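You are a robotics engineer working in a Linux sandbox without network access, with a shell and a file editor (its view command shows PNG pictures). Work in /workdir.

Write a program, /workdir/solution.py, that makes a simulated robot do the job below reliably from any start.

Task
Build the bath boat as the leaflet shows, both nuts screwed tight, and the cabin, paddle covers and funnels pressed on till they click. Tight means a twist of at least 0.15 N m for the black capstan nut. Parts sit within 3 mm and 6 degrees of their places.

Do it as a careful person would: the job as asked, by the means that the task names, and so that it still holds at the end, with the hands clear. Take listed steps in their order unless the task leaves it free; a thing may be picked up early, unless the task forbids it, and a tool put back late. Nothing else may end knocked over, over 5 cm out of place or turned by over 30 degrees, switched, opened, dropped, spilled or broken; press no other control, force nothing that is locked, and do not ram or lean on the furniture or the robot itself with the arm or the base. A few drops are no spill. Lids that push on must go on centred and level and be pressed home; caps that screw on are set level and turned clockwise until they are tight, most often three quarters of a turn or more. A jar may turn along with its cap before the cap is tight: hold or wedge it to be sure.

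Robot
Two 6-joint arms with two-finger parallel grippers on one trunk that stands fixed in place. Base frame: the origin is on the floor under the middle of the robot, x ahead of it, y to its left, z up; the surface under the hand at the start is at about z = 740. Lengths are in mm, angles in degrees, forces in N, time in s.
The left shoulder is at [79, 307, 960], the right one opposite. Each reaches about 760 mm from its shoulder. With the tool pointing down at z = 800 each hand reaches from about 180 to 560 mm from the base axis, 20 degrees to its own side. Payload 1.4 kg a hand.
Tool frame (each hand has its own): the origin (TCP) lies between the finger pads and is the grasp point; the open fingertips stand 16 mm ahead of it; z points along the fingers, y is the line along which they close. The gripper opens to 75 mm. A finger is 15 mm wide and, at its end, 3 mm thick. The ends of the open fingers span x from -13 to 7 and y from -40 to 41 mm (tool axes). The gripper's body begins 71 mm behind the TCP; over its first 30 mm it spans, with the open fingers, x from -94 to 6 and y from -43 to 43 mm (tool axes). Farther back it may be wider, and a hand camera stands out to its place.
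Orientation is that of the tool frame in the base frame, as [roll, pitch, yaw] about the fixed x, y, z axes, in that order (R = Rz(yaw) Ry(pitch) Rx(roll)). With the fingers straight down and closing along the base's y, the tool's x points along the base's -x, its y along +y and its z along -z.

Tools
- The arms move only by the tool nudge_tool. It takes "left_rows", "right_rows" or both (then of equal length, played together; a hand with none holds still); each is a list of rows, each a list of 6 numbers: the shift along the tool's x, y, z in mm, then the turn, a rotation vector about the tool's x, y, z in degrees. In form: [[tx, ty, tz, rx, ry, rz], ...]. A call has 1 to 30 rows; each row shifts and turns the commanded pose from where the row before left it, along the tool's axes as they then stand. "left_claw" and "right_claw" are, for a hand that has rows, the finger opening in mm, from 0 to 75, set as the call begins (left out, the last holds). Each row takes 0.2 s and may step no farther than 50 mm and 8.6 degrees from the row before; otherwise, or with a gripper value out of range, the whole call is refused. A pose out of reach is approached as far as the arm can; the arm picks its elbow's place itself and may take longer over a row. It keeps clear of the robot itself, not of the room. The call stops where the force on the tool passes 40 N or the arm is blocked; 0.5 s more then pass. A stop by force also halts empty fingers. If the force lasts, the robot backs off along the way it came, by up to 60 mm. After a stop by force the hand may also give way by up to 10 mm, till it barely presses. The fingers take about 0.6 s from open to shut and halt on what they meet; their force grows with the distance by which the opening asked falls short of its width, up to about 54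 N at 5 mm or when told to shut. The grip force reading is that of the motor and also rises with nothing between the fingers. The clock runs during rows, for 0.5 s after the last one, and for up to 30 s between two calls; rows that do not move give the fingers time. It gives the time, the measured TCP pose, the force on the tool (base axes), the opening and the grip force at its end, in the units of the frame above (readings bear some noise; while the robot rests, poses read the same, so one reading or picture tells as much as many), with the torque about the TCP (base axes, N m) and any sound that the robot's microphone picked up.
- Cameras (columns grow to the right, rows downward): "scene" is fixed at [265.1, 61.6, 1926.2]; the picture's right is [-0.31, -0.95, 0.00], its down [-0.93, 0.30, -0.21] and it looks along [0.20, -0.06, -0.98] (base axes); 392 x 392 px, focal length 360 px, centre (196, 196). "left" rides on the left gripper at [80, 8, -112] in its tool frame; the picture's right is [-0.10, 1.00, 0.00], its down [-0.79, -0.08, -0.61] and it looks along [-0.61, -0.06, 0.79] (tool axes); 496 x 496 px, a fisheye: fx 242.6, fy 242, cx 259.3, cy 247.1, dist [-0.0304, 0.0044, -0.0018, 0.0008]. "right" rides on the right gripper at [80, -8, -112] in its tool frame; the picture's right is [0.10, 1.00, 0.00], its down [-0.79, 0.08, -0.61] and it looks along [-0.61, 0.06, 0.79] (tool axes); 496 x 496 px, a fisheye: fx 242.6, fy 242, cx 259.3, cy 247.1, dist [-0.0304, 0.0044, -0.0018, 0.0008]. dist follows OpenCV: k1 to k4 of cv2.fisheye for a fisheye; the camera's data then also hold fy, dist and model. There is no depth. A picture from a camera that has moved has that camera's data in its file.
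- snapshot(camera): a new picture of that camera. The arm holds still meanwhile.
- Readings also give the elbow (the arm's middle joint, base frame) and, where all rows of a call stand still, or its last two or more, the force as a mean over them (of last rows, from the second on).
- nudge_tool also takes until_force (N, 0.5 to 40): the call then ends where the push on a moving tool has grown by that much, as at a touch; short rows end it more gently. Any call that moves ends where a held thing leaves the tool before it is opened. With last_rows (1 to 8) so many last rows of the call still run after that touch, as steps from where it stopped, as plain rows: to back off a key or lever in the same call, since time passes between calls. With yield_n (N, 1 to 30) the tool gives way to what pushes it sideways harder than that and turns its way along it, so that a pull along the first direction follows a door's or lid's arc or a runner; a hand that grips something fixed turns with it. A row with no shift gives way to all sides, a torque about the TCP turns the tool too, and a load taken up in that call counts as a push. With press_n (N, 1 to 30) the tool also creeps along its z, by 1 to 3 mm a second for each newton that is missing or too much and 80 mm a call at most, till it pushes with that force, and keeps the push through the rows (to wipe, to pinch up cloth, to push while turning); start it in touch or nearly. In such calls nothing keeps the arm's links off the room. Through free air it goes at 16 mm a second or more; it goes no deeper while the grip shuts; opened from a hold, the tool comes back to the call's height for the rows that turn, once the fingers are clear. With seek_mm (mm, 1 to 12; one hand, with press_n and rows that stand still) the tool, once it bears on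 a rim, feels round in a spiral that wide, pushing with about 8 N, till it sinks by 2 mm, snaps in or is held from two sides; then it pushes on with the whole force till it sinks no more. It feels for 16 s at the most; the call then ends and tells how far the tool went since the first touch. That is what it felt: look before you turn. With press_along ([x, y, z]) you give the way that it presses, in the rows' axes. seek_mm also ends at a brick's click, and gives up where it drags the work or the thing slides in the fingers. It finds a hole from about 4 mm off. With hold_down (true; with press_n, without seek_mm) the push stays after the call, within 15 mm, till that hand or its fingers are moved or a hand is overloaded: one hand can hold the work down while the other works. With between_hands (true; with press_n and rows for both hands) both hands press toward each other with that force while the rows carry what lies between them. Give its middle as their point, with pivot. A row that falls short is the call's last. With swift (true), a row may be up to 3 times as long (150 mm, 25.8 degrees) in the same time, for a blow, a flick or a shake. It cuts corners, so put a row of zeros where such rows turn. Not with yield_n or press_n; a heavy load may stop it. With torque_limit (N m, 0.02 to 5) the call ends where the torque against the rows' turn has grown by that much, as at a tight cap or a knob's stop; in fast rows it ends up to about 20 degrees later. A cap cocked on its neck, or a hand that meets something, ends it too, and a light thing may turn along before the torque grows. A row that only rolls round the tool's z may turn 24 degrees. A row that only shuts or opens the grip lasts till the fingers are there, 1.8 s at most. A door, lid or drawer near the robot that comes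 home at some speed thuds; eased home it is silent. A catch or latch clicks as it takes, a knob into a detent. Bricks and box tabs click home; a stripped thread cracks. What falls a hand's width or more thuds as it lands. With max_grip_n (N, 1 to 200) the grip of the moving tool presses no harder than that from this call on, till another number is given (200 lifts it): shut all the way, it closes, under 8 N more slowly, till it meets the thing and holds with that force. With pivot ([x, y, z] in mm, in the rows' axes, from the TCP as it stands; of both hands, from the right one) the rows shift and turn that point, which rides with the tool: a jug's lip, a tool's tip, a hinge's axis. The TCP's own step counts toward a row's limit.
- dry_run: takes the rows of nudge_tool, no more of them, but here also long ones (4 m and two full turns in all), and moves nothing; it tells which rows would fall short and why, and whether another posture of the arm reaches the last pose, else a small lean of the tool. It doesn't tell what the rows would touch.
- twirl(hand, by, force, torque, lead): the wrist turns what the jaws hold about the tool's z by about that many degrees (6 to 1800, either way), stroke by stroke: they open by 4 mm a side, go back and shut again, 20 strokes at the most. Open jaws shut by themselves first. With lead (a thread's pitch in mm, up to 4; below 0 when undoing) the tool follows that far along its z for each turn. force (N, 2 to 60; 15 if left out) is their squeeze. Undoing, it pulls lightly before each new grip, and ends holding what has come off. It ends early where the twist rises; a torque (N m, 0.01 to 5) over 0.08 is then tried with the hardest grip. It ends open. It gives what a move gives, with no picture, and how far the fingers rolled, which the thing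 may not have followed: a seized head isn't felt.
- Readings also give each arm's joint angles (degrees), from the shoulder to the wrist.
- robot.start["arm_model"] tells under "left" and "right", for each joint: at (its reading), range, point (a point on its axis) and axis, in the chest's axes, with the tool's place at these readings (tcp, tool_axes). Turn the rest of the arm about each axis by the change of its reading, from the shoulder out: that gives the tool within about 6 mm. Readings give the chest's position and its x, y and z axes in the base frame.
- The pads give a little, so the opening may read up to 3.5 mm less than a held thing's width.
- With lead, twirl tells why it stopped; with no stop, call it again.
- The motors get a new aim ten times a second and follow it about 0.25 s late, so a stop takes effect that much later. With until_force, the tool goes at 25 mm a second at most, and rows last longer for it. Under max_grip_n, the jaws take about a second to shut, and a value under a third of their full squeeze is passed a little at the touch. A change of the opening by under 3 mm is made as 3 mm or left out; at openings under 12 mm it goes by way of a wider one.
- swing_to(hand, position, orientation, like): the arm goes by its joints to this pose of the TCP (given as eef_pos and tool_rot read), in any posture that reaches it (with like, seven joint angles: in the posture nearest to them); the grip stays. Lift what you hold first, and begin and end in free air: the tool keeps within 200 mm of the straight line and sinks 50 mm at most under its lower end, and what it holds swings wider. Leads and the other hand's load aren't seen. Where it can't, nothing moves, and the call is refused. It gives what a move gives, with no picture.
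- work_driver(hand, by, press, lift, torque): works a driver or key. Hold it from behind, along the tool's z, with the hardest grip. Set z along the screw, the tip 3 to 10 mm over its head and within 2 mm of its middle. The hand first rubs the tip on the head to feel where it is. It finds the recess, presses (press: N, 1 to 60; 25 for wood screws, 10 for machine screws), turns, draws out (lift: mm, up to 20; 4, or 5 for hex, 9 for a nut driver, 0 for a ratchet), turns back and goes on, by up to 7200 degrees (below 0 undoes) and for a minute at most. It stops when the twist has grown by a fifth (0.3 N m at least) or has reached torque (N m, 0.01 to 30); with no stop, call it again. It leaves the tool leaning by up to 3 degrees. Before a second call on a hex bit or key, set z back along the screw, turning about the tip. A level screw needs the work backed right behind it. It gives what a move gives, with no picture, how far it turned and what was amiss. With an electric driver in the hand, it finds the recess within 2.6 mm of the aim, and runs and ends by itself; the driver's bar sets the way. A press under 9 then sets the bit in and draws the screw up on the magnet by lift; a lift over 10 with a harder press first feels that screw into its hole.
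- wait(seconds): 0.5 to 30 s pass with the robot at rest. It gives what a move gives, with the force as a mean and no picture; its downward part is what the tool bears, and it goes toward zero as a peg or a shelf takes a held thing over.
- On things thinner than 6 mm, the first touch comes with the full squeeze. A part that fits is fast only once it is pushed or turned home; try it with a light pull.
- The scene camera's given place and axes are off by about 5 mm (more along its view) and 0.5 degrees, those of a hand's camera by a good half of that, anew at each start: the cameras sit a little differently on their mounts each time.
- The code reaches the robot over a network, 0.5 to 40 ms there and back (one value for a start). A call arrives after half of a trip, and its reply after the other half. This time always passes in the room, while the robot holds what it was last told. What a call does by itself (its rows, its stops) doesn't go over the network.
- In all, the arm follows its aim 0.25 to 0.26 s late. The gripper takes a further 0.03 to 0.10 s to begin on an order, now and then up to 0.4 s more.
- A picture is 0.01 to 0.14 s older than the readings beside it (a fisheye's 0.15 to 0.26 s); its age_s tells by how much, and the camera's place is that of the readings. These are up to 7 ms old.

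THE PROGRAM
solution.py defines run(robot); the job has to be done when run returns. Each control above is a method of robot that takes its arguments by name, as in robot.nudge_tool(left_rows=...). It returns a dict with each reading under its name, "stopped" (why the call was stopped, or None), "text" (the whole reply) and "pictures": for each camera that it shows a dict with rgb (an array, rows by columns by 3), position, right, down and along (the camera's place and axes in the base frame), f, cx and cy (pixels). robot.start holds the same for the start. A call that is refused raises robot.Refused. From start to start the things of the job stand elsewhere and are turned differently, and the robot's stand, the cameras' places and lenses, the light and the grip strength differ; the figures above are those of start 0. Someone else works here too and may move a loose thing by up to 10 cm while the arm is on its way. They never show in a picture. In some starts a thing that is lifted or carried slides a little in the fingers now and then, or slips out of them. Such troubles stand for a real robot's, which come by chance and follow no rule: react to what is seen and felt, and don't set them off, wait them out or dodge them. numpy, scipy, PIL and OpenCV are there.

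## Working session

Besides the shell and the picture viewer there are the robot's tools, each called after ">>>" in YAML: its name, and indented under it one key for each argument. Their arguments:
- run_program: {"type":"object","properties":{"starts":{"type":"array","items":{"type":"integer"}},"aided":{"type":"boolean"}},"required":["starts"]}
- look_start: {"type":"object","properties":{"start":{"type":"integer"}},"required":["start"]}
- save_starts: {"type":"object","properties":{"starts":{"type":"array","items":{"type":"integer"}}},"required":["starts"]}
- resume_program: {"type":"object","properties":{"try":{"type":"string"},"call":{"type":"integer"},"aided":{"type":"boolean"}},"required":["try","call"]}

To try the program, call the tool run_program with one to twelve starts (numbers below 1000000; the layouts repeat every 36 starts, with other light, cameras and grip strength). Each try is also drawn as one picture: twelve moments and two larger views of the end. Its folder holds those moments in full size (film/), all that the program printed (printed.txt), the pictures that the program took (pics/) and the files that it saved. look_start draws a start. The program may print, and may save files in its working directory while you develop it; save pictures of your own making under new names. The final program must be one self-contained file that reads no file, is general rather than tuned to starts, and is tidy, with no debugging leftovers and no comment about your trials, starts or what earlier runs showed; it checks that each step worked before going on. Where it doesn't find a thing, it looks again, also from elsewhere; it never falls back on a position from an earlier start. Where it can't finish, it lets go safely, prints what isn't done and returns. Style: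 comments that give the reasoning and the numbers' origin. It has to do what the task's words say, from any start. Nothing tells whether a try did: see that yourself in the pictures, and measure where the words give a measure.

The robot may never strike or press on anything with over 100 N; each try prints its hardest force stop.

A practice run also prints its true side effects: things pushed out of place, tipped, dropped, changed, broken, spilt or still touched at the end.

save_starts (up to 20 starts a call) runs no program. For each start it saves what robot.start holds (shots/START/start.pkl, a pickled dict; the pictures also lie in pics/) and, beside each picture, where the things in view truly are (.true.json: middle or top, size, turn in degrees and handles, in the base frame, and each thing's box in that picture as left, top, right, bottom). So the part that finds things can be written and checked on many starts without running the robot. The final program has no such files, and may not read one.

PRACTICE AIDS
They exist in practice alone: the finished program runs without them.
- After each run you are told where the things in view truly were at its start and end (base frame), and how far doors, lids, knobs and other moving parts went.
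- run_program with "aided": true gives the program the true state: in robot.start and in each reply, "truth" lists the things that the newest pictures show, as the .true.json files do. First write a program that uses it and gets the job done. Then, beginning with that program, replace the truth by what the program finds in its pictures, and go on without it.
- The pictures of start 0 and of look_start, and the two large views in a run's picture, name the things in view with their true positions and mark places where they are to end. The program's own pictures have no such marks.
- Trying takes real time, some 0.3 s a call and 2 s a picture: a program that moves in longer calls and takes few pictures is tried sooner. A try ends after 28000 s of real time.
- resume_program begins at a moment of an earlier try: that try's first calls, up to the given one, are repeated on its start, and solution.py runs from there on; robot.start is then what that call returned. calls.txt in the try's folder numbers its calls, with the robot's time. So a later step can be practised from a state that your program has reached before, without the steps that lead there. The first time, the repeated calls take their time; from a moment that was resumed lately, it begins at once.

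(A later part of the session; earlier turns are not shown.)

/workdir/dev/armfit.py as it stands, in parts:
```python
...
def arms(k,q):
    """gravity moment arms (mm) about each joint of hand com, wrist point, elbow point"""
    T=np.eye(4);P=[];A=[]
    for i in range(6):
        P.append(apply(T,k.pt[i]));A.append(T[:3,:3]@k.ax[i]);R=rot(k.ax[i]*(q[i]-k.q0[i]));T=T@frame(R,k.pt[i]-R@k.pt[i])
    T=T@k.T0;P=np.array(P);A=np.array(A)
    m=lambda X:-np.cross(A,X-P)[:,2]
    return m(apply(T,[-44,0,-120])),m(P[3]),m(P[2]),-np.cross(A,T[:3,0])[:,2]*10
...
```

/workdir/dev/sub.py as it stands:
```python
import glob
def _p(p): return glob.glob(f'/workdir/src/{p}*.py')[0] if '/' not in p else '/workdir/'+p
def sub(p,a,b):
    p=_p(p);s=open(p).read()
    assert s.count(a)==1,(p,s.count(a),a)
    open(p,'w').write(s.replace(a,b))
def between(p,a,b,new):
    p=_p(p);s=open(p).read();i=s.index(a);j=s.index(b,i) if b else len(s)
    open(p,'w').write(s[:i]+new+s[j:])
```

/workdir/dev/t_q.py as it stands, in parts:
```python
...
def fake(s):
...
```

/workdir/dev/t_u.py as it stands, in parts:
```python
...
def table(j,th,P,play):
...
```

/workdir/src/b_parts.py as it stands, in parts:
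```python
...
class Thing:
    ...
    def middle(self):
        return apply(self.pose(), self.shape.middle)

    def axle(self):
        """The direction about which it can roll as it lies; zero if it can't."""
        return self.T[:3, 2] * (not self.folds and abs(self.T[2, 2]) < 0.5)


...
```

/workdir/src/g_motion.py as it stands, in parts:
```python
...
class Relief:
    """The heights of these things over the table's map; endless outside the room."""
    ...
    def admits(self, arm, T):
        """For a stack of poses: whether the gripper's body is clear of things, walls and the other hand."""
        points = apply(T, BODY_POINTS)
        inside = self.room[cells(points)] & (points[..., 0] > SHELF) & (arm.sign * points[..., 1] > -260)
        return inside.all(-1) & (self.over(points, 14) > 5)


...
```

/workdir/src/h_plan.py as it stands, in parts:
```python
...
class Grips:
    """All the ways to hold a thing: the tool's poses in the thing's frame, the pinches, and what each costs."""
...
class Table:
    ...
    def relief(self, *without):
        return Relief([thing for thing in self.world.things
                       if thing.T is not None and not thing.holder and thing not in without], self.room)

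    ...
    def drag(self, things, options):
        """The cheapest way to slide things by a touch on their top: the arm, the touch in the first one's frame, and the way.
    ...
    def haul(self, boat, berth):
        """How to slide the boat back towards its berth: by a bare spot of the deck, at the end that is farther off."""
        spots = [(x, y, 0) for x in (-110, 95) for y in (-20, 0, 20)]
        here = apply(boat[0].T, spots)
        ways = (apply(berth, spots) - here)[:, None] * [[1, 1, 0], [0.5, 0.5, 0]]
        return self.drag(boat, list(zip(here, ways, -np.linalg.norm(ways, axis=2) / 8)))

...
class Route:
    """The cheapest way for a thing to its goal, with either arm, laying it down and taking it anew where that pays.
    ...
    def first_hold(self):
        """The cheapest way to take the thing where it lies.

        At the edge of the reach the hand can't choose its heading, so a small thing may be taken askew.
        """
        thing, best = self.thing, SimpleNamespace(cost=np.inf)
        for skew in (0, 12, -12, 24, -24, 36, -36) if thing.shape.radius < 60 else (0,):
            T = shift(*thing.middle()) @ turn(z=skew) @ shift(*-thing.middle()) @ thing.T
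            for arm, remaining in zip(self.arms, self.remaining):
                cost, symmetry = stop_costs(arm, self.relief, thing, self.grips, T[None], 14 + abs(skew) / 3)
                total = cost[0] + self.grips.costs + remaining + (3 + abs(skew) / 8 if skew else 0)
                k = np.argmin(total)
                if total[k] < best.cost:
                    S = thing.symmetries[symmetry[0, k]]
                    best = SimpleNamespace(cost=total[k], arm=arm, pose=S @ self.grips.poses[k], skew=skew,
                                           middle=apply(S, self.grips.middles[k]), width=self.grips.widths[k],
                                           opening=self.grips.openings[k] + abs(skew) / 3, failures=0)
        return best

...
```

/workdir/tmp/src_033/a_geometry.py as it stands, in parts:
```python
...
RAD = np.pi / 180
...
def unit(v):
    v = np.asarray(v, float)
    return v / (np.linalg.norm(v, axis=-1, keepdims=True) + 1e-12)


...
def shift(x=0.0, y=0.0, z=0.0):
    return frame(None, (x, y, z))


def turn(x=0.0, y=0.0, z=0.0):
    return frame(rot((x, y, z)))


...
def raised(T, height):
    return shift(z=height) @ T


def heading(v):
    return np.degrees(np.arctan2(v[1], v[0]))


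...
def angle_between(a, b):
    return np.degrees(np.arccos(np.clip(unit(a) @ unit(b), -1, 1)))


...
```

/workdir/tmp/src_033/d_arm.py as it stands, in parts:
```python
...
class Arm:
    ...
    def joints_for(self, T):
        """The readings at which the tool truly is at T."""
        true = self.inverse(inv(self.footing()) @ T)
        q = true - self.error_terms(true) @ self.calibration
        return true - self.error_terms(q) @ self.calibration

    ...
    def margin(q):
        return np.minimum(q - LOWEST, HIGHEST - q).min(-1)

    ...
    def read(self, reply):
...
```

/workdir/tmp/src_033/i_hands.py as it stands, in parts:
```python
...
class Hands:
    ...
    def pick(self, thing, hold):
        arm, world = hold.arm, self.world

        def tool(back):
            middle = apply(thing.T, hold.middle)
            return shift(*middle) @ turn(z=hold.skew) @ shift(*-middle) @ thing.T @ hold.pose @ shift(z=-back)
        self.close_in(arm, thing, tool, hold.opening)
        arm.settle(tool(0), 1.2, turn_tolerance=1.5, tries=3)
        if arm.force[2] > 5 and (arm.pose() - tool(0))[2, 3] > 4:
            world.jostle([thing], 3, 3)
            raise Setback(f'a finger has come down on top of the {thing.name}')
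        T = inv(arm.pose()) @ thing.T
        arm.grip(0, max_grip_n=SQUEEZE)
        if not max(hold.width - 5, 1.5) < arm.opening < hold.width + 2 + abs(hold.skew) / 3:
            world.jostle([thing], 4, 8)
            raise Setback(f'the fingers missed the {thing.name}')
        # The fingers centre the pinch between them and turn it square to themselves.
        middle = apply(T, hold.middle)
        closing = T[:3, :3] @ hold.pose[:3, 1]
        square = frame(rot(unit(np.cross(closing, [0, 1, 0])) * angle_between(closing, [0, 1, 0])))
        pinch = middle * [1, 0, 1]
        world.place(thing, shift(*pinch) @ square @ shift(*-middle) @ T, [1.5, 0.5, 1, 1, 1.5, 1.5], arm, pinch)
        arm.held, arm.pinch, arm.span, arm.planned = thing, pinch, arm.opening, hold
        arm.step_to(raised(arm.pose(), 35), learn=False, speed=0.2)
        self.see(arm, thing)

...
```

```bash
cd /workdir/dev; export OMP_NUM_THREADS=1; cat > t_f2.py <<'E'
from t_q import *
j=fake(0);th=[t for t in j.things if 'funnel' in t.name and t.middle()[1]<-500][0];g=Grips(th);arm=j.world.arms[1];R=j.table.relief(th)
for t in j.things:
    if t.T is not None and np.linalg.norm(t.middle()-th.middle())<400: print(t.name,t.middle().round(),round(heading(t.T[:,0])),t.T[:3,3].round())
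for skew in (-48,-36,-24,-12,0,12,24,36,48,56,66):
    T0=shift(*th.middle())@turn(z=skew)@shift(*-th.middle())@th.T
    T=((T0[None,None]@th.symmetries)[:,:,None]@g.poses);op=np.broadcast_to(g.widths+14+abs(skew)/3,T.shape[:3]).ravel();T=T.reshape(-1,4,4)
    lean=np.arccos(np.clip(-T[:,2,2],-1,1))/RAD
    tips=T[:,2,3]+16*T[:,2,2]-6*np.abs(T[:,2,0])-(op/2+3)*np.abs(T[:,2,1])
    k=np.flatnonzero((lean<55)&(tips>740.8));o=[len(k)]
    back=T@shift(z=-50);m=arm.margin(arm.joints_for(np.stack([T[k],back[k],raised(T[k],45)]))).min(0);k=k[m>3];o.append(len(k))
    k=k[R.admits(arm,T[k])];o.append(len(k));k=k[R.admits(arm,back[k])];o.append(len(k))
    print(skew,o,lean[k].round(),op[k].round())
E
python3 t_f2.py
```

```text
deck [ 650. -187.  750.] -103 [ 650. -187.  740.]
wheels [ 536. -469.  774.] -103 [ 536. -469.  774.]
rudder [ 629. -420.  745.] -129 [ 647. -435.  741.]
cabin [ 397. -383.  760.] -51 [ 418. -366.  760.]
first funnel [ 504. -308.  750.] 155 [ 495. -327.  750.]
second funnel [ 654. -578.  750.] -171 [ 657. -599.  750.]
mast [ 541. -557.  788.] -103 [ 541. -557.  748.]
wheelhouse [ 353. -483.  754.] -149 [ 353. -483.  740.]
holder [ 528. -506.  760.] -103 [ 536. -469.  740.]
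-48 [350, 2, 0, 0] [] []
-36 [366, 2, 0, 0] [] []
-24 [398, 2, 0, 0] [] []
-12 [430, 2, 0, 0] [] []
0 [478, 2, 0, 0] [] []
12 [430, 0, 0, 0] [] []
24 [398, 6, 0, 0] [] []
36 [366, 10, 0, 0] [] []
48 [350, 12, 0, 0] [] []
56 [350, 12, 0, 0] [] []
66 [318, 12, 4, 4] [40. 40. 40. 40.] [57. 57. 57. 57.]
```

View /workdir/start0/pics/000_scene.png

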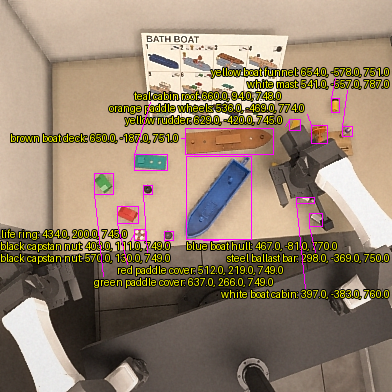

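```bash
cd /workdir/dev; export OMP_NUM_THREADS=1; cat > t_f3.py <<'E'
from t_q import *
j=fake(0);th=[t for t in j.things if 'funnel' in t.name and t.middle()[1]<-500][0];g=Grips(th);arm=j.world.arms[1]
r=Route.__new__(Route);r.thing,r.grips,r.arms=th,g,[arm];r.remaining=np.zeros((1,len(g.poses)))
P=j.part
for w in ([],['wheels'],['wheels','mast'],['wheels','mast','holder']):
    r.relief=j.table.relief(th,P['rudder'],*[P[n] for n in w]);h=r.first_hold();print(w,h.cost,getattr(h,'skew',None),getattr(h,'width',None))
r.relief=Relief([],np.ones_like(j.table.room))
for d in (600,630,650,670,685,700,710,720):
    o=[]
    for a in range(0,181,15):
        th.T=shift(*arm.shoulder[:2],740)@shift(d,0,0)@turn(z=a+90)@th.rests[1]
        h=r.first_hold();o.append('  --  ' if np.isinf(h.cost) else f'{h.cost:2.0f}/{h.skew:3d}')
    print(d,' '.join(o))
E
python3 t_f3.py
```

```text
[] inf None None
['wheels'] inf None None
['wheels', 'mast'] inf None None
['wheels', 'mast', 'holder'] 8.518244599728813 -12 42.0
600  2/  0  2/  0  2/  0  2/  0  3/  0  1/  0  1/  0  1/  0  2/  0  2/  0  2/  0  1/  0  1/  0
630  2/  0  2/  0  3/  0  3/  0  4/  0  3/  0  3/  0  3/  0  4/  0  3/  0  2/  0  2/  0  2/  0
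650  3/  0  3/  0  3/  0  7/  0  4/  0  4/  0  4/  0  4/  0  4/  0  7/  0  3/  0  2/  0  2/  0
670  3/  0  4/  0  6/  0 10/ 24  9/ 12  4/  0  4/  0  4/  0  9/-12  9/ 12  4/  0  3/  0  3/  0
685  5/  0  5/  0 10/-12 12/-24 11/ 24  5/  0  5/  0  5/  0 11/-24 10/ 24  8/ 12  3/  0  3/  0
700  7/  0  8/  0 13/-12 15/-36   --     --     --     --     --   12/ 36 11/ 24  8/  0  4/  0
710   --     --     --     --     --     --     --     --     --     --     --     --     --  
720   --     --     --     --     --     --     --     --     --     --     --     --     --  
```

```bash
cd /workdir/dev; export OMP_NUM_THREADS=1; python3 - <<'E'
from sub import sub, between
sub('h_plan','''        At the edge of the reach the hand can't choose its heading, so a small thing may be taken askew.
        """
        thing, best = self.thing, SimpleNamespace(cost=np.inf)
        for skew in (0, 12, -12, 24, -24, 36, -36) if thing.shape.radius < 60 else (0,):
''','''        At the edge of the reach the hand can't choose its heading, so a small thing may be taken askew;
        one that would roll away if it were towed, even corner to corner.
        """
        thing, best = self.thing, SimpleNamespace(cost=np.inf)
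        most = 72 if thing.axle().any() else 36 if thing.shape.radius < 60 else 0
        for skew in sorted(range(-most, most + 1, 12), key=abs):
            if best.cost < (3 + abs(skew) / 8 if abs(skew) <= 36 else np.inf):
                break
''')
sub('i_hands','''        if not max(hold.width - 5, 1.5) < arm.opening < hold.width + 2 + abs(hold.skew) / 3:''',
'''        askew = 2.4 * (arm.opening - hold.width - 2)   # degrees, for a rod between pads 12 mm wide
        if arm.opening < max(hold.width - 5, 1.5) or askew > abs(hold.skew):''')
sub('i_hands','''        # The fingers centre the pinch between them and turn it square to themselves.''','''        # The fingers centre the pinch between them and, unless it jams, turn it square to themselves.''')
sub('i_hands','''* angle_between(closing, [0, 1, 0])))''','''* (angle_between(closing, [0, 1, 0]) - max(askew, 0))))''')
sub('h_plan','''        return self.drag(boat, list(zip(here, ways, -np.linalg.norm(ways, axis=2) / 8)))''','''        ways += 12 * unit(ways)   # the arm bends by that much before the boat slides
        return self.drag(boat, list(zip(here, ways, -np.linalg.norm(ways, axis=2) / 8)))''')
E
grep -n "def unit" -A4 ../src/a_geometry.py; cat tail_steps.py 2>/dev/null || ls; cat ../runs/033_start72/printed.txt | tail -5; ./lg 033_72 13 | head -30
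```

```text
18:def unit(v):
19-    v = np.asarray(v, float)
20-    return v / (np.linalg.norm(v, axis=-1, keepdims=True) + 1e-12)
21-
22-
exec(open('/workdir/dev/spy.py').read())
class TooLong(BaseException): pass
def _guard(*a,**k):
    if REC[0].n>1900 or len(FAILED)>1: raise TooLong()
_wrap(World,'look',_guard)
def attempt(job,s):
    if job.part[s.base] not in job.boat: print('  SKIPPED');return
    try: job.persist(job.mount,s);report(job,s)
    except Setback as e:
        print('  FAILED',s.part,e);FAILED.append(s.part)
        job.hands.regroup()
        for a in job.world.arms:
            if a.held: job.persist(job.fetch,a.held,None)
FAILED=[]
def steps_of(job):
    return [('survey',lambda:(job.survey(),job.take_stock())),('moor',lambda:job.persist(job.moor))]+[(s.part,lambda s=s:attempt(job,s)) for s in SLOTS]+[('end',lambda:job.persist(job.withdraw))]
def run(robot): drive(robot,steps_of,int(open('/workdir/dev/last').read()));print('failed',FAILED)
0:62 1:102 2:161 3:192 4:252 5:304 6:434 7:555 8:623 9:693 10:752 11:780 12:842 13:911 14:940 15:968 16:1002 17:1004
failed []
== 13 second funnel call 842
 pick second funnel right at [648 -595] lean 41 w 21.2 skew 0 cost 14.3 call 842
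 #844 see r funne 0.95/209
 #846 see r funne 0.96/230
 #850 see r funne 0.85/196
 held: span 21.1 pinch [1.3 -0.1 12.3] planned [0 -0 13.5] turned [0.2 -0 0.5]
 put second funnel at [556 92] lean 41 call 850
 #853 see r funne 0.76/186
 #860 see r funne 0.91/202
 pick second funnel left at [561 93] lean 40 w 21.2 skew 0 cost 4.5 call 860
 #864 see l funne 1.29/218
 #867 see l funne 1.25/253
 #873 see l funne 0.94/227
 held: span 20.3 pinch [7.3 -0.1 14.3] planned [0 -0 11] turned [1.1 1.7 2.8]
 insert second funnel lean 48 call 873
 vantage 80 [240 84] 0.96 171 89
 #877 see l funne 0.97/220 deck 1.37/226 hull! 0.00/0 cabin! 0.00/0 roof 1.29/189
 #878 see r deck 1.26/473 hull 1.25/31 cabin 0.91/78 roof 1.37/266 funne 1.05/227
 aside [2 7.7 0] [-1 1 1 -1 -1 -1]
 #881 see l funne 0.86/194 deck 1.42/228 hull! 0.00/0 cabin! 0.00/0 roof 1.39/136
 #882 see r deck 1.22/564 hull 1.24/31 cabin 0.90/77 roof 1.39/265 funne 1.10/217
 hover [0 0] [-0.4 0.2 1.4] [-0.7 0.2 -0.1] [0.1 0.4 1]
 down [0.1 -0.7 0.7] [-1.1 0.9 2.5]
 #885 see l funne 0.96/194 deck 1.43/227 hull! 0.00/0 cabin! 0.00/0 roof 1.27/147
 #886 see r deck 1.21/565 hull 1.25/31 cabin 0.89/78 roof 1.40/261 funne 1.08/225
 hover [0.2 0] [1.6 1.4 5] [0.5 -0.3 0.3] [0 -0 0.6]
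 #888 see l funne 0.96/192 deck 1.42/228 hull! 0.00/0 cabin! 0.00/0 roof 1.44/131
 #889 see r deck 1.21/566 hull 1.23/31 cabin 0.90/78 roof 1.41/264 funne 0.99/221
 hover [0.2 0] [-0.1 0.3 3.4] [0.4 -0.1 -0.2] [-0.1 0.3 0.7]
 down [0.4 0.2 -4.8] [0.7 -0 0.7]
```

```bash
cd /workdir/dev; cat build.py; cat spy.py | head -120; ls; cat > tail_skew.py <<'E'
exec(open('/workdir/dev/tail_steps.py').read())
_sc=stop_costs
def stop_costs(arm,relief,thing,grips,poses,play=14):
    c,s=_sc(arm,relief,thing,grips,poses,play)
    if 'funnel' in thing.name and len(poses)==1 and poses[0,1,3]<-520 and 14<=play<14+59/3 and not arm.failed[NF:]: c=c+np.inf
    return c,s
NF=99
E
cd ..; echo 13 > dev/last; python3 dev/build.py tail_skew
```

```text
# concatenates src/*.py into solution.py; with an argument appends dev/<arg>.py as a development tail
import glob,re,sys
parts=[]
for f in sorted(glob.glob('/workdir/src/[a-z]_*.py')):
    parts.append(re.sub(r'^from [a-z]_\w+ import \*\n','',open(f).read(),flags=re.M).strip('\n'))
text='\n\n\n'.join(parts)+'\n'
if len(sys.argv)==1: text=re.sub(r'^.*# dbg\n','',text,flags=re.M)
else:
    text="import os\nos.environ['OMP_NUM_THREADS']=os.environ['OPENBLAS_NUM_THREADS']='1'\n"+text+"\n\nimport sys\nsys.path.insert(0,'/workdir/dev')\nfrom harness import *\n"+open(f'/workdir/dev/{sys.argv[1]}.py').read()
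open('/workdir/solution.py','w').write(text)
# development only: logging wrappers; exec'd inside the built solution
import pickle,time,contextlib,traceback,sys,os
np.set_printoptions(precision=1,suppress=True,linewidth=200)
LOOKS=open('looks.pkl','wb');REC=[None];BASE=[0]
def ncall(): return REC[0].n+BASE[0]
def _wrap(cls,name,before=None,after=None):
    f=getattr(cls,name)
    def g(self,*a,**k):
        if before: before(self,*a,**k)
        r=f(self,*a,**k)
        if after: after(self,r,*a,**k)
        return r
    setattr(cls,name,g)
_seen=[]
def _obs(w,r,p,thing=None,*a,**k):
    if thing is None or getattr(p,'n',None)!=REC[0].n: return
    _seen.append(f"{thing.name.split()[-1][:5]}{'' if r else '!'} {w.last.merit:.2f}/{w.last.length:.0f}")
    pickle.dump((p.n,p.T,p.arm.side,p.arm.mount,p.arm.opening,thing.name,w.last.T,w.last.score,bool(r),{t.name:inv(p.T)@t.pose() for t in w.things if t.T is not None}),LOOKS);LOOKS.flush()
def _look(w,p,arm): p.n=REC[0].n;_seen.clear()
_wrap(World,'observe',after=_obs);_wrap(World,'look',after=_look)
_wrap(Hands,'see',after=lambda h,r,arm,*t,**k: print(f'  #{REC[0].n} see',arm.side[0],' '.join(_seen)))
def lean(T): return round(float(np.degrees(np.arccos(np.clip(-T[2,2],-1,1)))))
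_wrap(Hands,'pick',lambda h,t,hold: print(f' pick {t.name} {hold.arm.side} at',t.middle()[:2].round(),'lean',lean(t.T@hold.pose),'w',hold.width,'skew',hold.skew,f'cost {hold.cost:.1f} call',ncall()),
      lambda h,r,t,hold: print('  held: span',hold.arm.span,'pinch',apply(t.T,hold.middle),'planned',apply(inv(hold.pose),hold.middle),'turned',twist_to(inv(hold.pose),t.T)[3:]))
_wrap(Hands,'put_down',lambda h,t,T: print(f' put {t.name} at',apply(T,t.shape.middle)[:2].round(),'lean',lean(T@inv(t.T)),'call',ncall()))
_wrap(Hands,'insert',lambda h,t,s,b,S,*a: print(f' insert {t.name} lean',lean(b.T@s.T@S@inv(t.T)),'call',ncall()))
def _read(a,r,reply):
    extra={k:v for k,v in reply.items() if not k.startswith(('left','right','chest','head','stopped ','stops so')) and k not in('t','text','pictures','truth','arm_model') and v}
    if extra and REC[0]: print(f'  #{REC[0].n}',extra)
_wrap(Arm,'read',after=_read)
def save_job(job,step):
    r=job.robot;pics=job.pictures;job.pictures=[];job.robot=job.world.robot=None;g=job.grips;job.grips={}
    for a in job.world.arms: a.robot=None;a.reply={k:v for k,v in a.reply.items() if k!='pictures'}
    state=dict(P=job.world.P,table=job.world.table,arms=[{k:v for k,v in vars(a).items() if k not in('robot','held','planned')} for a in job.world.arms],
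      things={t.name:t.T for t in job.things},more={t.name:(t.stands,t.lost) for t in job.things},tab={k:v for k,v in vars(job.table).items() if k!='world'},boat=[t.name for t in job.boat],step=step,moored=job.moored,call=ncall(),t=r.last['t'])
    pickle.dump(state,open(f'state{step}.pkl','wb'))
    job.robot=job.world.robot=r;job.pictures=pics;job.grips=g
    for a in job.world.arms: a.robot=r
def load_job(rec):
    """Find the saved state whose clock and pose match the resumed start."""
    import glob
    for f in sorted(glob.glob('/workdir/runs/*/state*.pkl'),reverse=True):
        st=pickle.load(open(f,'rb'))
        if abs(st['t']-rec.start['t'])<0.15: break
    else: raise RuntimeError('no state')
    start=dict(rec.start);first=pickle.load(open('/workdir/shots/0/start.pkl','rb'))
    rec.start={**first,**{k:v for k,v in start.items() if k!='pictures'}}
    job=Job(rec);job.world.P=st['P'];job.world.table=st['table']
    for a,v in zip(job.world.arms,st['arms']): vars(a).update(v)
    for t in job.things:
        t.T=st['things'][t.name]
        if 'more' in st: t.stands,t.lost=st['more'][t.name]
    job.table=Table.__new__(Table);vars(job.table).update(st['tab']);job.table.world=job.world
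    job.boat[:]=[job.part[n] for n in st['boat']];job.hands=Hands(job.world,job.table,job.boat);job.grips={};BASE[0]=st['call']
    job.moored=st['moored'] if 'moored' in st else pickle.load(open(os.path.dirname(f)+'/state1.pkl','rb'))['things']['hull']
    print('resumed',f);return job,st['step']
def drive(robot,steps_of,last=99):
    rec=REC[0]=Recorder(robot);out=[]
    with open('log.txt','w',buffering=1) as f, contextlib.redirect_stdout(f):
        try:
            if robot.start['t']>1: job,done=load_job(rec)
            else: job,done=Job(rec),-1
            for k,(name,step) in enumerate(steps_of(job)):
                if done<k<=last:
                    t0=time.process_time();print('==',k,name,'call',ncall());step();save_job(job,k);out.append(f'{k}:{ncall()}');print(f'   cpu {time.process_time()-t0:.0f}')
        except BaseException as e:
            traceback.print_exc(file=f);out.append(repr(e)[:150])
    print(' '.join(out))

TRUE={'rudder':'rudder','wheels':'wheels','bar':'bar','deck':'deck','nut':'nut','cabin':'boat cabin','roof':'roof','funnel':'funnel','wheelhouse':'wheelhouse','ring':'ring','mast':'mast'}
def report(job,slot):
    seen=REC[0].seen;th=job.part[slot.part];key=TRUE.get(slot.part.split()[-1],slot.part.split()[0]+' paddle')
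    ref=[t for t in seen if 'hull' in t['name']];me=[t for t in seen if key in t['name']]
    if not ref or not me: return
    H=frame(turn(z=ref[0]['yaw']),ref[0]['centre'])@shift(*-job.part['hull'].shape.middle)
    T=slot.T;b=slot.base
    while b!='hull': s=[s for s in SLOTS if s.part==b][0];T=s.T@T;b=s.base
    t=min(me,key=lambda t:np.linalg.norm(t['centre']-apply(H@T,th.shape.middle)))
    print('  TRUE',slot.part,apply(inv(H),t['centre'])-apply(T,th.shape.middle),'yaw',wrap(t['yaw']-ref[0]['yaw']),'tilt',t['tilt'],'hull',ref[0]['centre'],ref[0]['yaw'])
_wrap(Hands,'drag',lambda h,ts,arm,touch,way: print(' drag',ts[0].name,ts[0].middle().round(),round(heading(ts[0].T[:,0])),arm.side,'touch',apply(touch,(0,0,16)).round(),'lean',lean(ts[0].T@touch),'way',way.round(),'call',ncall()))
_wrap(Job,'find',lambda j,t: print(' find',t.name,'call',ncall()),lambda j,r,t: print('  found at',t.middle().round(),'up',t.T[2,:3],'call',ncall()))
__pycache__
an1.py
armfit.py
boot.py
bt.py
build.py
cal1.py
cal2.py
cal3.py
cal4.py
cal5.py
cal6.py
cal7.py
cal8.py
cg.py
cl.py
ds.py
e2.py
e3.py
e4.py
e5.py
e6.py
e7.py
e8.py
e9.py
ed.py
fg.py
fs.py
harness.py
hb.py
hbias.py
hp.py
hs.py
jq.py
kin.py
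last
lay.py
lens.py
lg
lib.py
lk.py
m2.py
m3.py
m4.py
measure.py
mv.py
pk.py
pk2.py
rw.py
sb
shapes_param.py
show.py
spy.py
st.py
sub.py
sv.py
t1.py
t2.py
t_a.py
t_acc.py
t_b.py
t_body.py
t_c.py
t_col.py
t_d.py
t_e.py
t_ed.py
t_f.py
t_f2.py
t_f3.py
t_find.py
t_g.py
t_h.py
t_i.py
t_j.py
t_k.py
t_l.py
t_lf.py
t_lh.py
t_m.py
t_mount.py
t_n.py
t_o.py
t_obs.py
t_p.py
t_q.py
t_r.py
t_s.py
t_sc.py
t_show.py
t_st.py
t_sv.py
t_t.py
t_top.py
t_u.py
t_v.py
t_w.py
t_world.py
t_x.py
t_y.py
tail_body.py
tail_close.py
tail_id.py
tail_nut.py
tail_nut2.py
tail_steps.py
tail_survey.py
tools.py
tr.py
vis.py
```

>>> resume_program:
  try: "033_start72"
  call: 842
  aided: true

```text
start 72: the program ran to its end; ended at 1678 s after 0 calls; force stops 0; side effects: none; picture: runs/034_start72/film.png
truly, at the start (base frame, mm): blue boat hull middle [467.0, -81.0, 770.0], turned 124.0 degrees; steel ballast bar middle [298.0, -369.0, 750.0], turned 36.0 degrees; orange paddle wheels middle [536.0, -469.0, 774.0], turned -103.0 degrees; yellow rudder middle [629.0, -420.0, 745.0], turned -129.0 degrees; brown boat deck middle [650.0, -187.0, 751.0], turned -103.0 degrees; teal cabin roof middle [660.0, 94.0, 748.0], turned 66.0 degrees; cream wheelhouse middle [353.0, -483.0, 754.0], turned -149.0 degrees; white mast middle [541.0, -557.0, 787.0], turned -103.0 degrees; life ring middle [434.0, 200.0, 745.0], turned -47.0 degrees; black capstan nut middle [403.0, 111.0, 749.0], turned 9.0 degrees; black capstan nut middle [570.0, 130.0, 749.0], turned 51.0 degrees; red paddle cover middle [512.0, 219.0, 749.0], turned -133.0 degrees; green paddle cover middle [637.0, 266.0, 749.0], turned -160.0 degrees; white boat cabin middle [397.0, -383.0, 760.0], turned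 -51.0 degrees; yellow boat funnel middle [654.0, -578.0, 751.0], turned -171.0 degrees; yellow boat funnel middle [504.0, -308.0, 751.0], turned 155.0 degrees
truly, at the end (base frame, mm): blue boat hull middle [417.0, 1.0, 770.0], turned 80.0 degrees; orange paddle wheels middle [417.0, 9.0, 771.0], turned -99.0 degrees; yellow rudder middle [392.0, -145.0, 769.0], turned 80.0 degrees; brown boat deck middle [419.0, 18.0, 791.0], turned 80.0 degrees; teal cabin roof middle [419.0, 12.0, 828.0], turned 80.0 degrees; cream wheelhouse middle [353.0, -483.0, 754.0], turned -149.0 degrees; white mast middle [540.0, -558.0, 787.0], turned -103.0 degrees; life ring middle [434.0, 200.0, 745.0], turned -47.0 degrees; black capstan nut middle [432.0, 91.0, 795.0], turned 112.0 degrees; black capstan nut middle [405.0, -67.0, 795.0], turned 25.0 degrees; red paddle cover middle [378.0, 15.0, 795.0], turned 80.0 degrees; green paddle cover middle [458.0, 1.0, 795.0], turned 80.0 degrees; white boat cabin middle [418.0, 12.0, 812.0], turned 80.0 degrees; yellow boat funnel middle [654.0, -578.0, 751.0], turned -171.0 degrees; yellow boat funnel middle [413.0, -18.0, 846.0], turned -71.0 degrees
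KeyError('leaflet')
failed []
```

```bash
cd /workdir; python3 - <<'E'
s=open('dev/spy.py').read()
s=s.replace("""    for t in job.things:
        t.T=st['things'][t.name]""","""    for t in job.things:
        if t.name not in st['things']: continue
        t.T=st['things'][t.name]""")
open('dev/spy.py','w').write(s)
E
```

```text
(no output)
```

>>> resume_program:
  try: "033_start72"
  call: 842
  aided: true

```text
start 72: the program ran to its end; ended at 3227 s after 537 calls; force stops 0; side effects: none; picture: runs/035_start72/film.png
truly, at the start (base frame, mm): blue boat hull middle [467.0, -81.0, 770.0], turned 124.0 degrees; steel ballast bar middle [298.0, -369.0, 750.0], turned 36.0 degrees; orange paddle wheels middle [536.0, -469.0, 774.0], turned -103.0 degrees; yellow rudder middle [629.0, -420.0, 745.0], turned -129.0 degrees; brown boat deck middle [650.0, -187.0, 751.0], turned -103.0 degrees; teal cabin roof middle [660.0, 94.0, 748.0], turned 66.0 degrees; cream wheelhouse middle [353.0, -483.0, 754.0], turned -149.0 degrees; white mast middle [541.0, -557.0, 787.0], turned -103.0 degrees; life ring middle [434.0, 200.0, 745.0], turned -47.0 degrees; black capstan nut middle [403.0, 111.0, 749.0], turned 9.0 degrees; black capstan nut middle [570.0, 130.0, 749.0], turned 51.0 degrees; red paddle cover middle [512.0, 219.0, 749.0], turned -133.0 degrees; green paddle cover middle [637.0, 266.0, 749.0], turned -160.0 degrees; white boat cabin middle [397.0, -383.0, 760.0], turned -51.0 degrees; yellow boat funnel middle [654.0, -578.0, 751.0], turned -171.0 degrees; yellow boat funnel middle [504.0, -308.0, 751.0], turned 155.0 degrees
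truly, at the end (base frame, mm): blue boat hull middle [417.0, 1.0, 770.0], turned 80.0 degrees; orange paddle wheels middle [417.0, 9.0, 771.0], turned -99.0 degrees; yellow rudder middle [392.0, -145.0, 769.0], turned 80.0 degrees; brown boat deck middle [419.0, 18.0, 791.0], turned 80.0 degrees; teal cabin roof middle [419.0, 12.0, 828.0], turned 80.0 degrees; cream wheelhouse middle [353.0, -483.0, 754.0], turned -149.0 degrees; white mast middle [540.0, -558.0, 787.0], turned -103.0 degrees; life ring middle [434.0, 200.0, 745.0], turned -47.0 degrees; black capstan nut middle [432.0, 91.0, 795.0], turned 112.0 degrees; black capstan nut middle [405.0, -67.0, 795.0], turned 25.0 degrees; red paddle cover middle [378.0, 15.0, 795.0], turned 80.0 degrees; green paddle cover middle [458.0, 1.0, 795.0], turned 80.0 degrees; white boat cabin middle [418.0, 12.0, 812.0], turned 80.0 degrees; yellow boat funnel middle [654.0, -578.0, 751.0], turned -171.0 degrees; yellow boat funnel middle [413.0, -18.0, 846.0], turned -71.0 degrees; wooden parts holder middle [527.0, -509.0, 758.0], turned -103.0 degrees
13:1365
failed ['second funnel']
```

```bash
cd /workdir; dev/lg 035_72 13 "hover|see . (deck|.*deck)" | head -50
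```

```text
== 13 second funnel call 828
 pick second funnel right at [282 -136] lean 14 w 21.2 skew 0 cost 7.9 call 828
 #7 see r funne! 0.38/233
 SETBACK the second funnel is not where it was
 find second funnel call 838
 sightings second funnel [(0.13, 411, -140, 761), (0.12, 467, 54, 750)]
 sightings second funnel []
 sightings second funnel []
 sightings second funnel [(0.27, 423, -143, 750), (0.12, 467, 54, 750)]
 sightings second funnel []
 sightings second funnel []
 sightings second funnel [(0.23, 422, -142, 750)]
 sightings second funnel []
 sightings second funnel []
 sightings second funnel [(0.23, 422, -142, 750)]
 sightings second funnel []
 sightings second funnel []
 sightings second funnel [(0.23, 422, -142, 750)]
 sightings second funnel []
 sightings second funnel []
 sightings second funnel [(0.22, 423, -142, 750)]
 sightings second funnel [(0.08, 393, -140, 796)]
 sightings second funnel []
 sightings second funnel [(0.24, 422, -142, 750)]
 sightings second funnel [(0.14, 396, -124, 796)]
 sightings second funnel []
 sightings second funnel [(0.27, 417, -134, 750), (0.2, 463, 79, 750)]
 sightings second funnel [(0.13, 390, -124, 795)]
 sightings second funnel []
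 sightings second funnel [(0.26, 417, -134, 750), (0.2, 463, 79, 750)]
 sightings second funnel [(0.13, 390, -124, 795)]
 sightings second funnel []
 sightings second funnel [(0.26, 417, -134, 750), (0.2, 463, 79, 750)]
 sightings second funnel [(0.13, 390, -124, 795)]
 sightings second funnel []
 sightings second funnel [(0.26, 417, -134, 750), (0.2, 463, 79, 750)]
 sightings second funnel [(0.13, 390, -124, 795)]
 sightings second funnel []
 sightings second funnel [(0.26, 417, -134, 750), (0.18, 463, 79, 750)]
 sightings second funnel [(0.13, 390, -124, 795)]
 sightings second funnel []
 sightings second funnel [(0.26, 417, -134, 750), (0.18, 463, 79, 750)]
 sightings second funnel [(0.13, 390, -124, 795), (0.05, 376, -110, 795)]
 sightings second funnel []
 sightings second funnel [(0.26, 417, -134, 750), (0.18, 463, 79, 750), (0.17, 426, -112, 750)]
 found at [417 -134 750] up [0 1 0] call 869
 pick second funnel right at [417 -134] lean 14 w 21.2 skew 24 cost 19.5 call 869
 #44 see r funne! 0.51/113
 SETBACK the second funnel is not where it was
 find second funnel call 875
```

```bash
cd /workdir; python3 - <<'E'
s=open('dev/spy.py').read()
s=s.replace("if abs(st['t']-rec.start['t'])<0.15: break","if abs(st['t']-rec.start['t'])<0.15 and all(np.linalg.norm(np.subtract(st['arms'][0]['reply'][k],rec.start[k]))<3 or np.linalg.norm(np.subtract(st['arms'][1]['reply'][k],rec.start[k]))<3 for k in('left_eef_pos','right_eef_pos')): break")
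open('dev/spy.py','w').write(s)
E
rm -rf runs/035_start72/state*.pkl; df -h /workdir | tail -1
```

```text
/dev/vda        252G   17G   65G  21% /
```

>>> resume_program:
  try: "033_start72"
  call: 842
  aided: true

```text
start 72: the program ran to its end; ended at 1906 s after 97 calls; force stops 0; side effects: none; picture: runs/036_start72/film.png
truly, at the start (base frame, mm): blue boat hull middle [467.0, -81.0, 770.0], turned 124.0 degrees; steel ballast bar middle [298.0, -369.0, 750.0], turned 36.0 degrees; orange paddle wheels middle [536.0, -469.0, 774.0], turned -103.0 degrees; yellow rudder middle [629.0, -420.0, 745.0], turned -129.0 degrees; brown boat deck middle [650.0, -187.0, 751.0], turned -103.0 degrees; teal cabin roof middle [660.0, 94.0, 748.0], turned 66.0 degrees; cream wheelhouse middle [353.0, -483.0, 754.0], turned -149.0 degrees; white mast middle [541.0, -557.0, 787.0], turned -103.0 degrees; life ring middle [434.0, 200.0, 745.0], turned -47.0 degrees; black capstan nut middle [403.0, 111.0, 749.0], turned 9.0 degrees; black capstan nut middle [570.0, 130.0, 749.0], turned 51.0 degrees; red paddle cover middle [512.0, 219.0, 749.0], turned -133.0 degrees; green paddle cover middle [637.0, 266.0, 749.0], turned -160.0 degrees; white boat cabin middle [397.0, -383.0, 760.0], turned -51.0 degrees; yellow boat funnel middle [654.0, -578.0, 751.0], turned -171.0 degrees; yellow boat funnel middle [504.0, -308.0, 751.0], turned 155.0 degrees
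truly, at the end (base frame, mm): blue boat hull middle [417.0, 1.0, 770.0], turned 80.0 degrees; orange paddle wheels middle [417.0, 9.0, 771.0], turned -99.0 degrees; yellow rudder middle [392.0, -145.0, 769.0], turned 80.0 degrees; brown boat deck middle [420.0, 18.0, 791.0], turned 80.0 degrees; teal cabin roof middle [419.0, 12.0, 828.0], turned 80.0 degrees; cream wheelhouse middle [353.0, -483.0, 754.0], turned -149.0 degrees; white mast middle [540.0, -558.0, 787.0], turned -103.0 degrees; life ring middle [434.0, 200.0, 745.0], turned -47.0 degrees; black capstan nut middle [432.0, 91.0, 795.0], turned 112.0 degrees; black capstan nut middle [405.0, -67.0, 795.0], turned 25.0 degrees; red paddle cover middle [378.0, 15.0, 795.0], turned 80.0 degrees; green paddle cover middle [458.0, 1.0, 795.0], turned 80.0 degrees; white boat cabin middle [419.0, 12.0, 812.0], turned 80.0 degrees; yellow boat funnel middle [418.0, 10.0, 846.0], turned -120.0 degrees; yellow boat funnel middle [413.0, -18.0, 846.0], turned -71.0 degrees
13:939
failed []
```

```bash
cd /workdir; head -1 runs/036_start72/log.txt; dev/lg 036_72 13 "hover|see . (deck|.*deck)|sightings" | head -50
```

```text
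resumed /workdir/runs/033_start72/state12.pkl
== 13 second funnel call 842
 drag second funnel [648 -595 750] 61 right touch [0 12 23] lean 35 way [-43 25 0] call 842
 #3 see r funne 0.88/211
 #5 see r funne 1.18/230
 find second funnel call 853
 found at [606 -574 750] up [0 1 0] call 858
 pick second funnel right at [606 -574] lean 30 w 42.0 skew -72 cost 27.4 call 858
 #18 see r funne 0.93/119
 #20 see r funne 1.06/104
 SETBACK the fingers missed the second funnel
 pick second funnel right at [605 -573] lean 30 w 42.0 skew -72 cost 28.7 call 869
 #29 see r funne 0.94/153
 #31 see r funne 1.06/251
 SETBACK out of reach
 pick second funnel right at [611 -575] lean 40 w 21.2 skew -60 cost 24.9 call 876
 #36 see r funne 1.24/227
 #38 see r funne 1.19/259
 #42 see r funne 0.98/247
 held: span 46.0 pinch [0.1 1.1 11.6] planned [0 0 13.5] turned [-36.1 0.6 -43.8]
 put second funnel at [424 -376] lean 32 call 884
 #44 see r funne 1.00/248
 #50 see r funne 1.20/231
 pick second funnel right at [423 -383] lean 40 w 21.2 skew 0 cost 7.4 call 892
 #52 see r funne 1.10/201
 #54 see r funne 1.01/217
 #60 see r funne 1.16/190
 held: span 20.8 pinch [1.7 0.3 14.9] planned [0 -0 11] turned [-0.3 -1.1 1]
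 insert second funnel lean 49 call 902
 vantage 80 [174 194] 0.95 204 134
 aside [2 7.7 0] [-1 1 1 -1 -1 1]
 down [0.1 -0.6 -7] [-0.1 0.1 0.7]
 home [0.4 -0.1 2.9] [-0.5 -0 1.7]
 there [0.4 -0.1 3.8] [-1.1 -0.3 -0.1] [-0.5 -0 1.7]
 misfit 2 [0.2 0.3 1.3 -0.3 -0.1 -0]
 pushed right 10 [1.6 0.3 -2.4] [0.3 0.4 14.6]
 #94 {'heard': 'snap'}
 pushed right 18 [-1.1 -1.2 -5] [-1.6 -0.7 19.8]
 TRUE second funnel [-0.1 0.6 0.5] yaw 160.0 tilt 0 hull [417.0, 1.0, 770.0] 80.0
 cpu 109
```

```bash
cd /workdir; export OMP_NUM_THREADS=1; echo 99 > dev/last; python3 dev/build.py tail_steps; cd dev; cat t_lf.py; grep -n "def leaflet_pose" -A48 ../src/f_search.py; time python3 t_lf.py 033_start72 033_start74 033_start79 033_start82 2>&1 | tail
```

```text
from tools import *
import glob
ims=[]
for run in sys.argv[1:]:
    j=load(run);t0=time.process_time();print(run,end='');T=leaflet_pose(j.pictures)
    for k in (5,11):
        p=j.pictures[k];im=p.raw[...,::-1].copy()
        c=np.array([(0,-212,0),(0,212,0),(151,212,261),(151,-212,261)])
        P=np.vstack([np.linspace(c[i-1],c[i],25) for i in range(4)])
        for q in p.project(apply(inv(p.T)@T,P)): cv2.circle(im,tuple(int(v) for v in q),2,(0,0,255),-1)
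        ims.append(cv2.resize(im[60:400],(250,171),interpolation=cv2.INTER_AREA))
print(time.process_time()-t0)
ims+=[0*ims[0]]*(-len(ims)%6)
cv2.imwrite('/workdir/tmp/m.png',np.vstack([np.hstack(ims[i:i+6]) for i in range(0,len(ims),6)]))
189:def leaflet_pose(pictures):
190-    """Where the leaflet stands, if anywhere. Averaged over all pictures, fine detail cancels out except on a printed surface."""
191-    x, y, z = np.mgrid[400:1100:5, -600:600:5, 10:200:10]
192-    points, total, count = np.stack([x, y, z + TABLE_Z], -1).reshape(len(x), -1, 3), 0.0, 3.0
193-    for picture in pictures:
194-        tone = np.log(picture.raw.min(-1) + np.float32(20))
195-        detail = np.clip(cv2.GaussianBlur(tone, (0, 0), 1.2) - cv2.GaussianBlur(tone, (0, 0), 4), -0.15, 0.15)
196-        pixels = picture.project(apply(inv(picture.T), points))
197-        clear = unhidden(picture, pixels)
198-        total, count = total + clear * picture.sample(pixels, detail), count + clear
199-    printed = np.ascontiguousarray(np.abs(total / count).reshape(x.shape).T, np.float32)
200-    face = [(LEAN * height, aside, height - 10) for aside in range(-200, 201, 10) for height in z[0, 0]]
201-    best, pose = 0.035, None   # its print gives about 0.055
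202-    for yaw in range(-36, 37, 2):
203-        steps = np.rint(apply(turn(z=yaw), face) / [5, 5, 10]).astype(int)
204-        score = sum(np.roll(printed[k], (-j, -i), (0, 1)) for i, j, k in steps) / len(face)
205-        j, i = np.unravel_index(np.argmax(score), score.shape)
206-        if score[j, i] > best:
207-            best, pose = score[j, i], shift(x[i, j, 0], y[i, j, 0], TABLE_Z) @ turn(z=yaw)
208-    print('   leaflet', round(best, 3), np.median(score).round(3), pose is not None and (pose[:2, 3], heading(pose[:, 0]).round()))   # dbg
209-    return pose
Traceback (most recent call last):
  File "/workdir/dev/t_lf.py", line 5, in <module>
    j=load(run);t0=time.process_time();print(run,end='');T=leaflet_pose(j.pictures)
  File "/workdir/dev/tools.py", line 6, in load
    j=pickle.load(open(f'/workdir/tmp/job{s}.pkl','rb'))
                  ~~~~^^^^^^^^^^^^^^^^^^^^^^^^^^^^^^^^^
FileNotFoundError: [Errno 2] No such file or directory: '/workdir/tmp/job033_start72.pkl'
real	0m0.363s
user	0m0.279s
sys	0m0.059s
```

```bash
cd /workdir/dev; export OMP_NUM_THREADS=1; L=$(ls ../tmp/job0*_start*.pkl | sed 's/.*job//;s/.pkl//' | head -16); time python3 t_lf.py $L 2>&1 | tail -18
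```

```text
028_start1   leaflet 0.058 0.013 (array([585., 195.]), np.float64(8.0))
028_start10   leaflet 0.052 0.013 (array([ 555., -135.]), np.float64(-6.0))
028_start2   leaflet 0.054 0.014 (array([555., -80.]), np.float64(-2.0))
028_start3   leaflet 0.054 0.013 (array([630., 155.]), np.float64(0.0))
028_start4   leaflet 0.058 0.012 (array([705.,  75.]), np.float64(-2.0))
028_start6   leaflet 0.06 0.013 (array([720.,  20.]), np.float64(0.0))
028_start7   leaflet 0.058 0.012 (array([705.,  15.]), np.float64(-6.0))
028_start8   leaflet 0.062 0.013 (array([805., 115.]), np.float64(6.0))
029_start11   leaflet 0.061 0.013 (array([ 740., -125.]), np.float64(-16.0))
029_start12   leaflet 0.054 0.013 (array([590., 160.]), np.float64(2.0))
029_start13   leaflet 0.053 0.012 (array([660.,  65.]), np.float64(12.0))
029_start14   leaflet 0.053 0.012 (array([ 655., -140.]), np.float64(4.0))
029_start15   leaflet 0.056 0.013 (array([685., -95.]), np.float64(-2.0))
029_start4   leaflet 0.058 0.012 (array([705.,  75.]), np.float64(-4.0))
029_start8   leaflet 0.063 0.012 (array([805., 100.]), np.float64(6.0))
029_start9   leaflet 0.059 0.013 (array([ 630., -100.]), np.float64(-10.0))
3.353920738999996
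real	0m57.345s
user	0m56.039s
sys	0m1.203s
```

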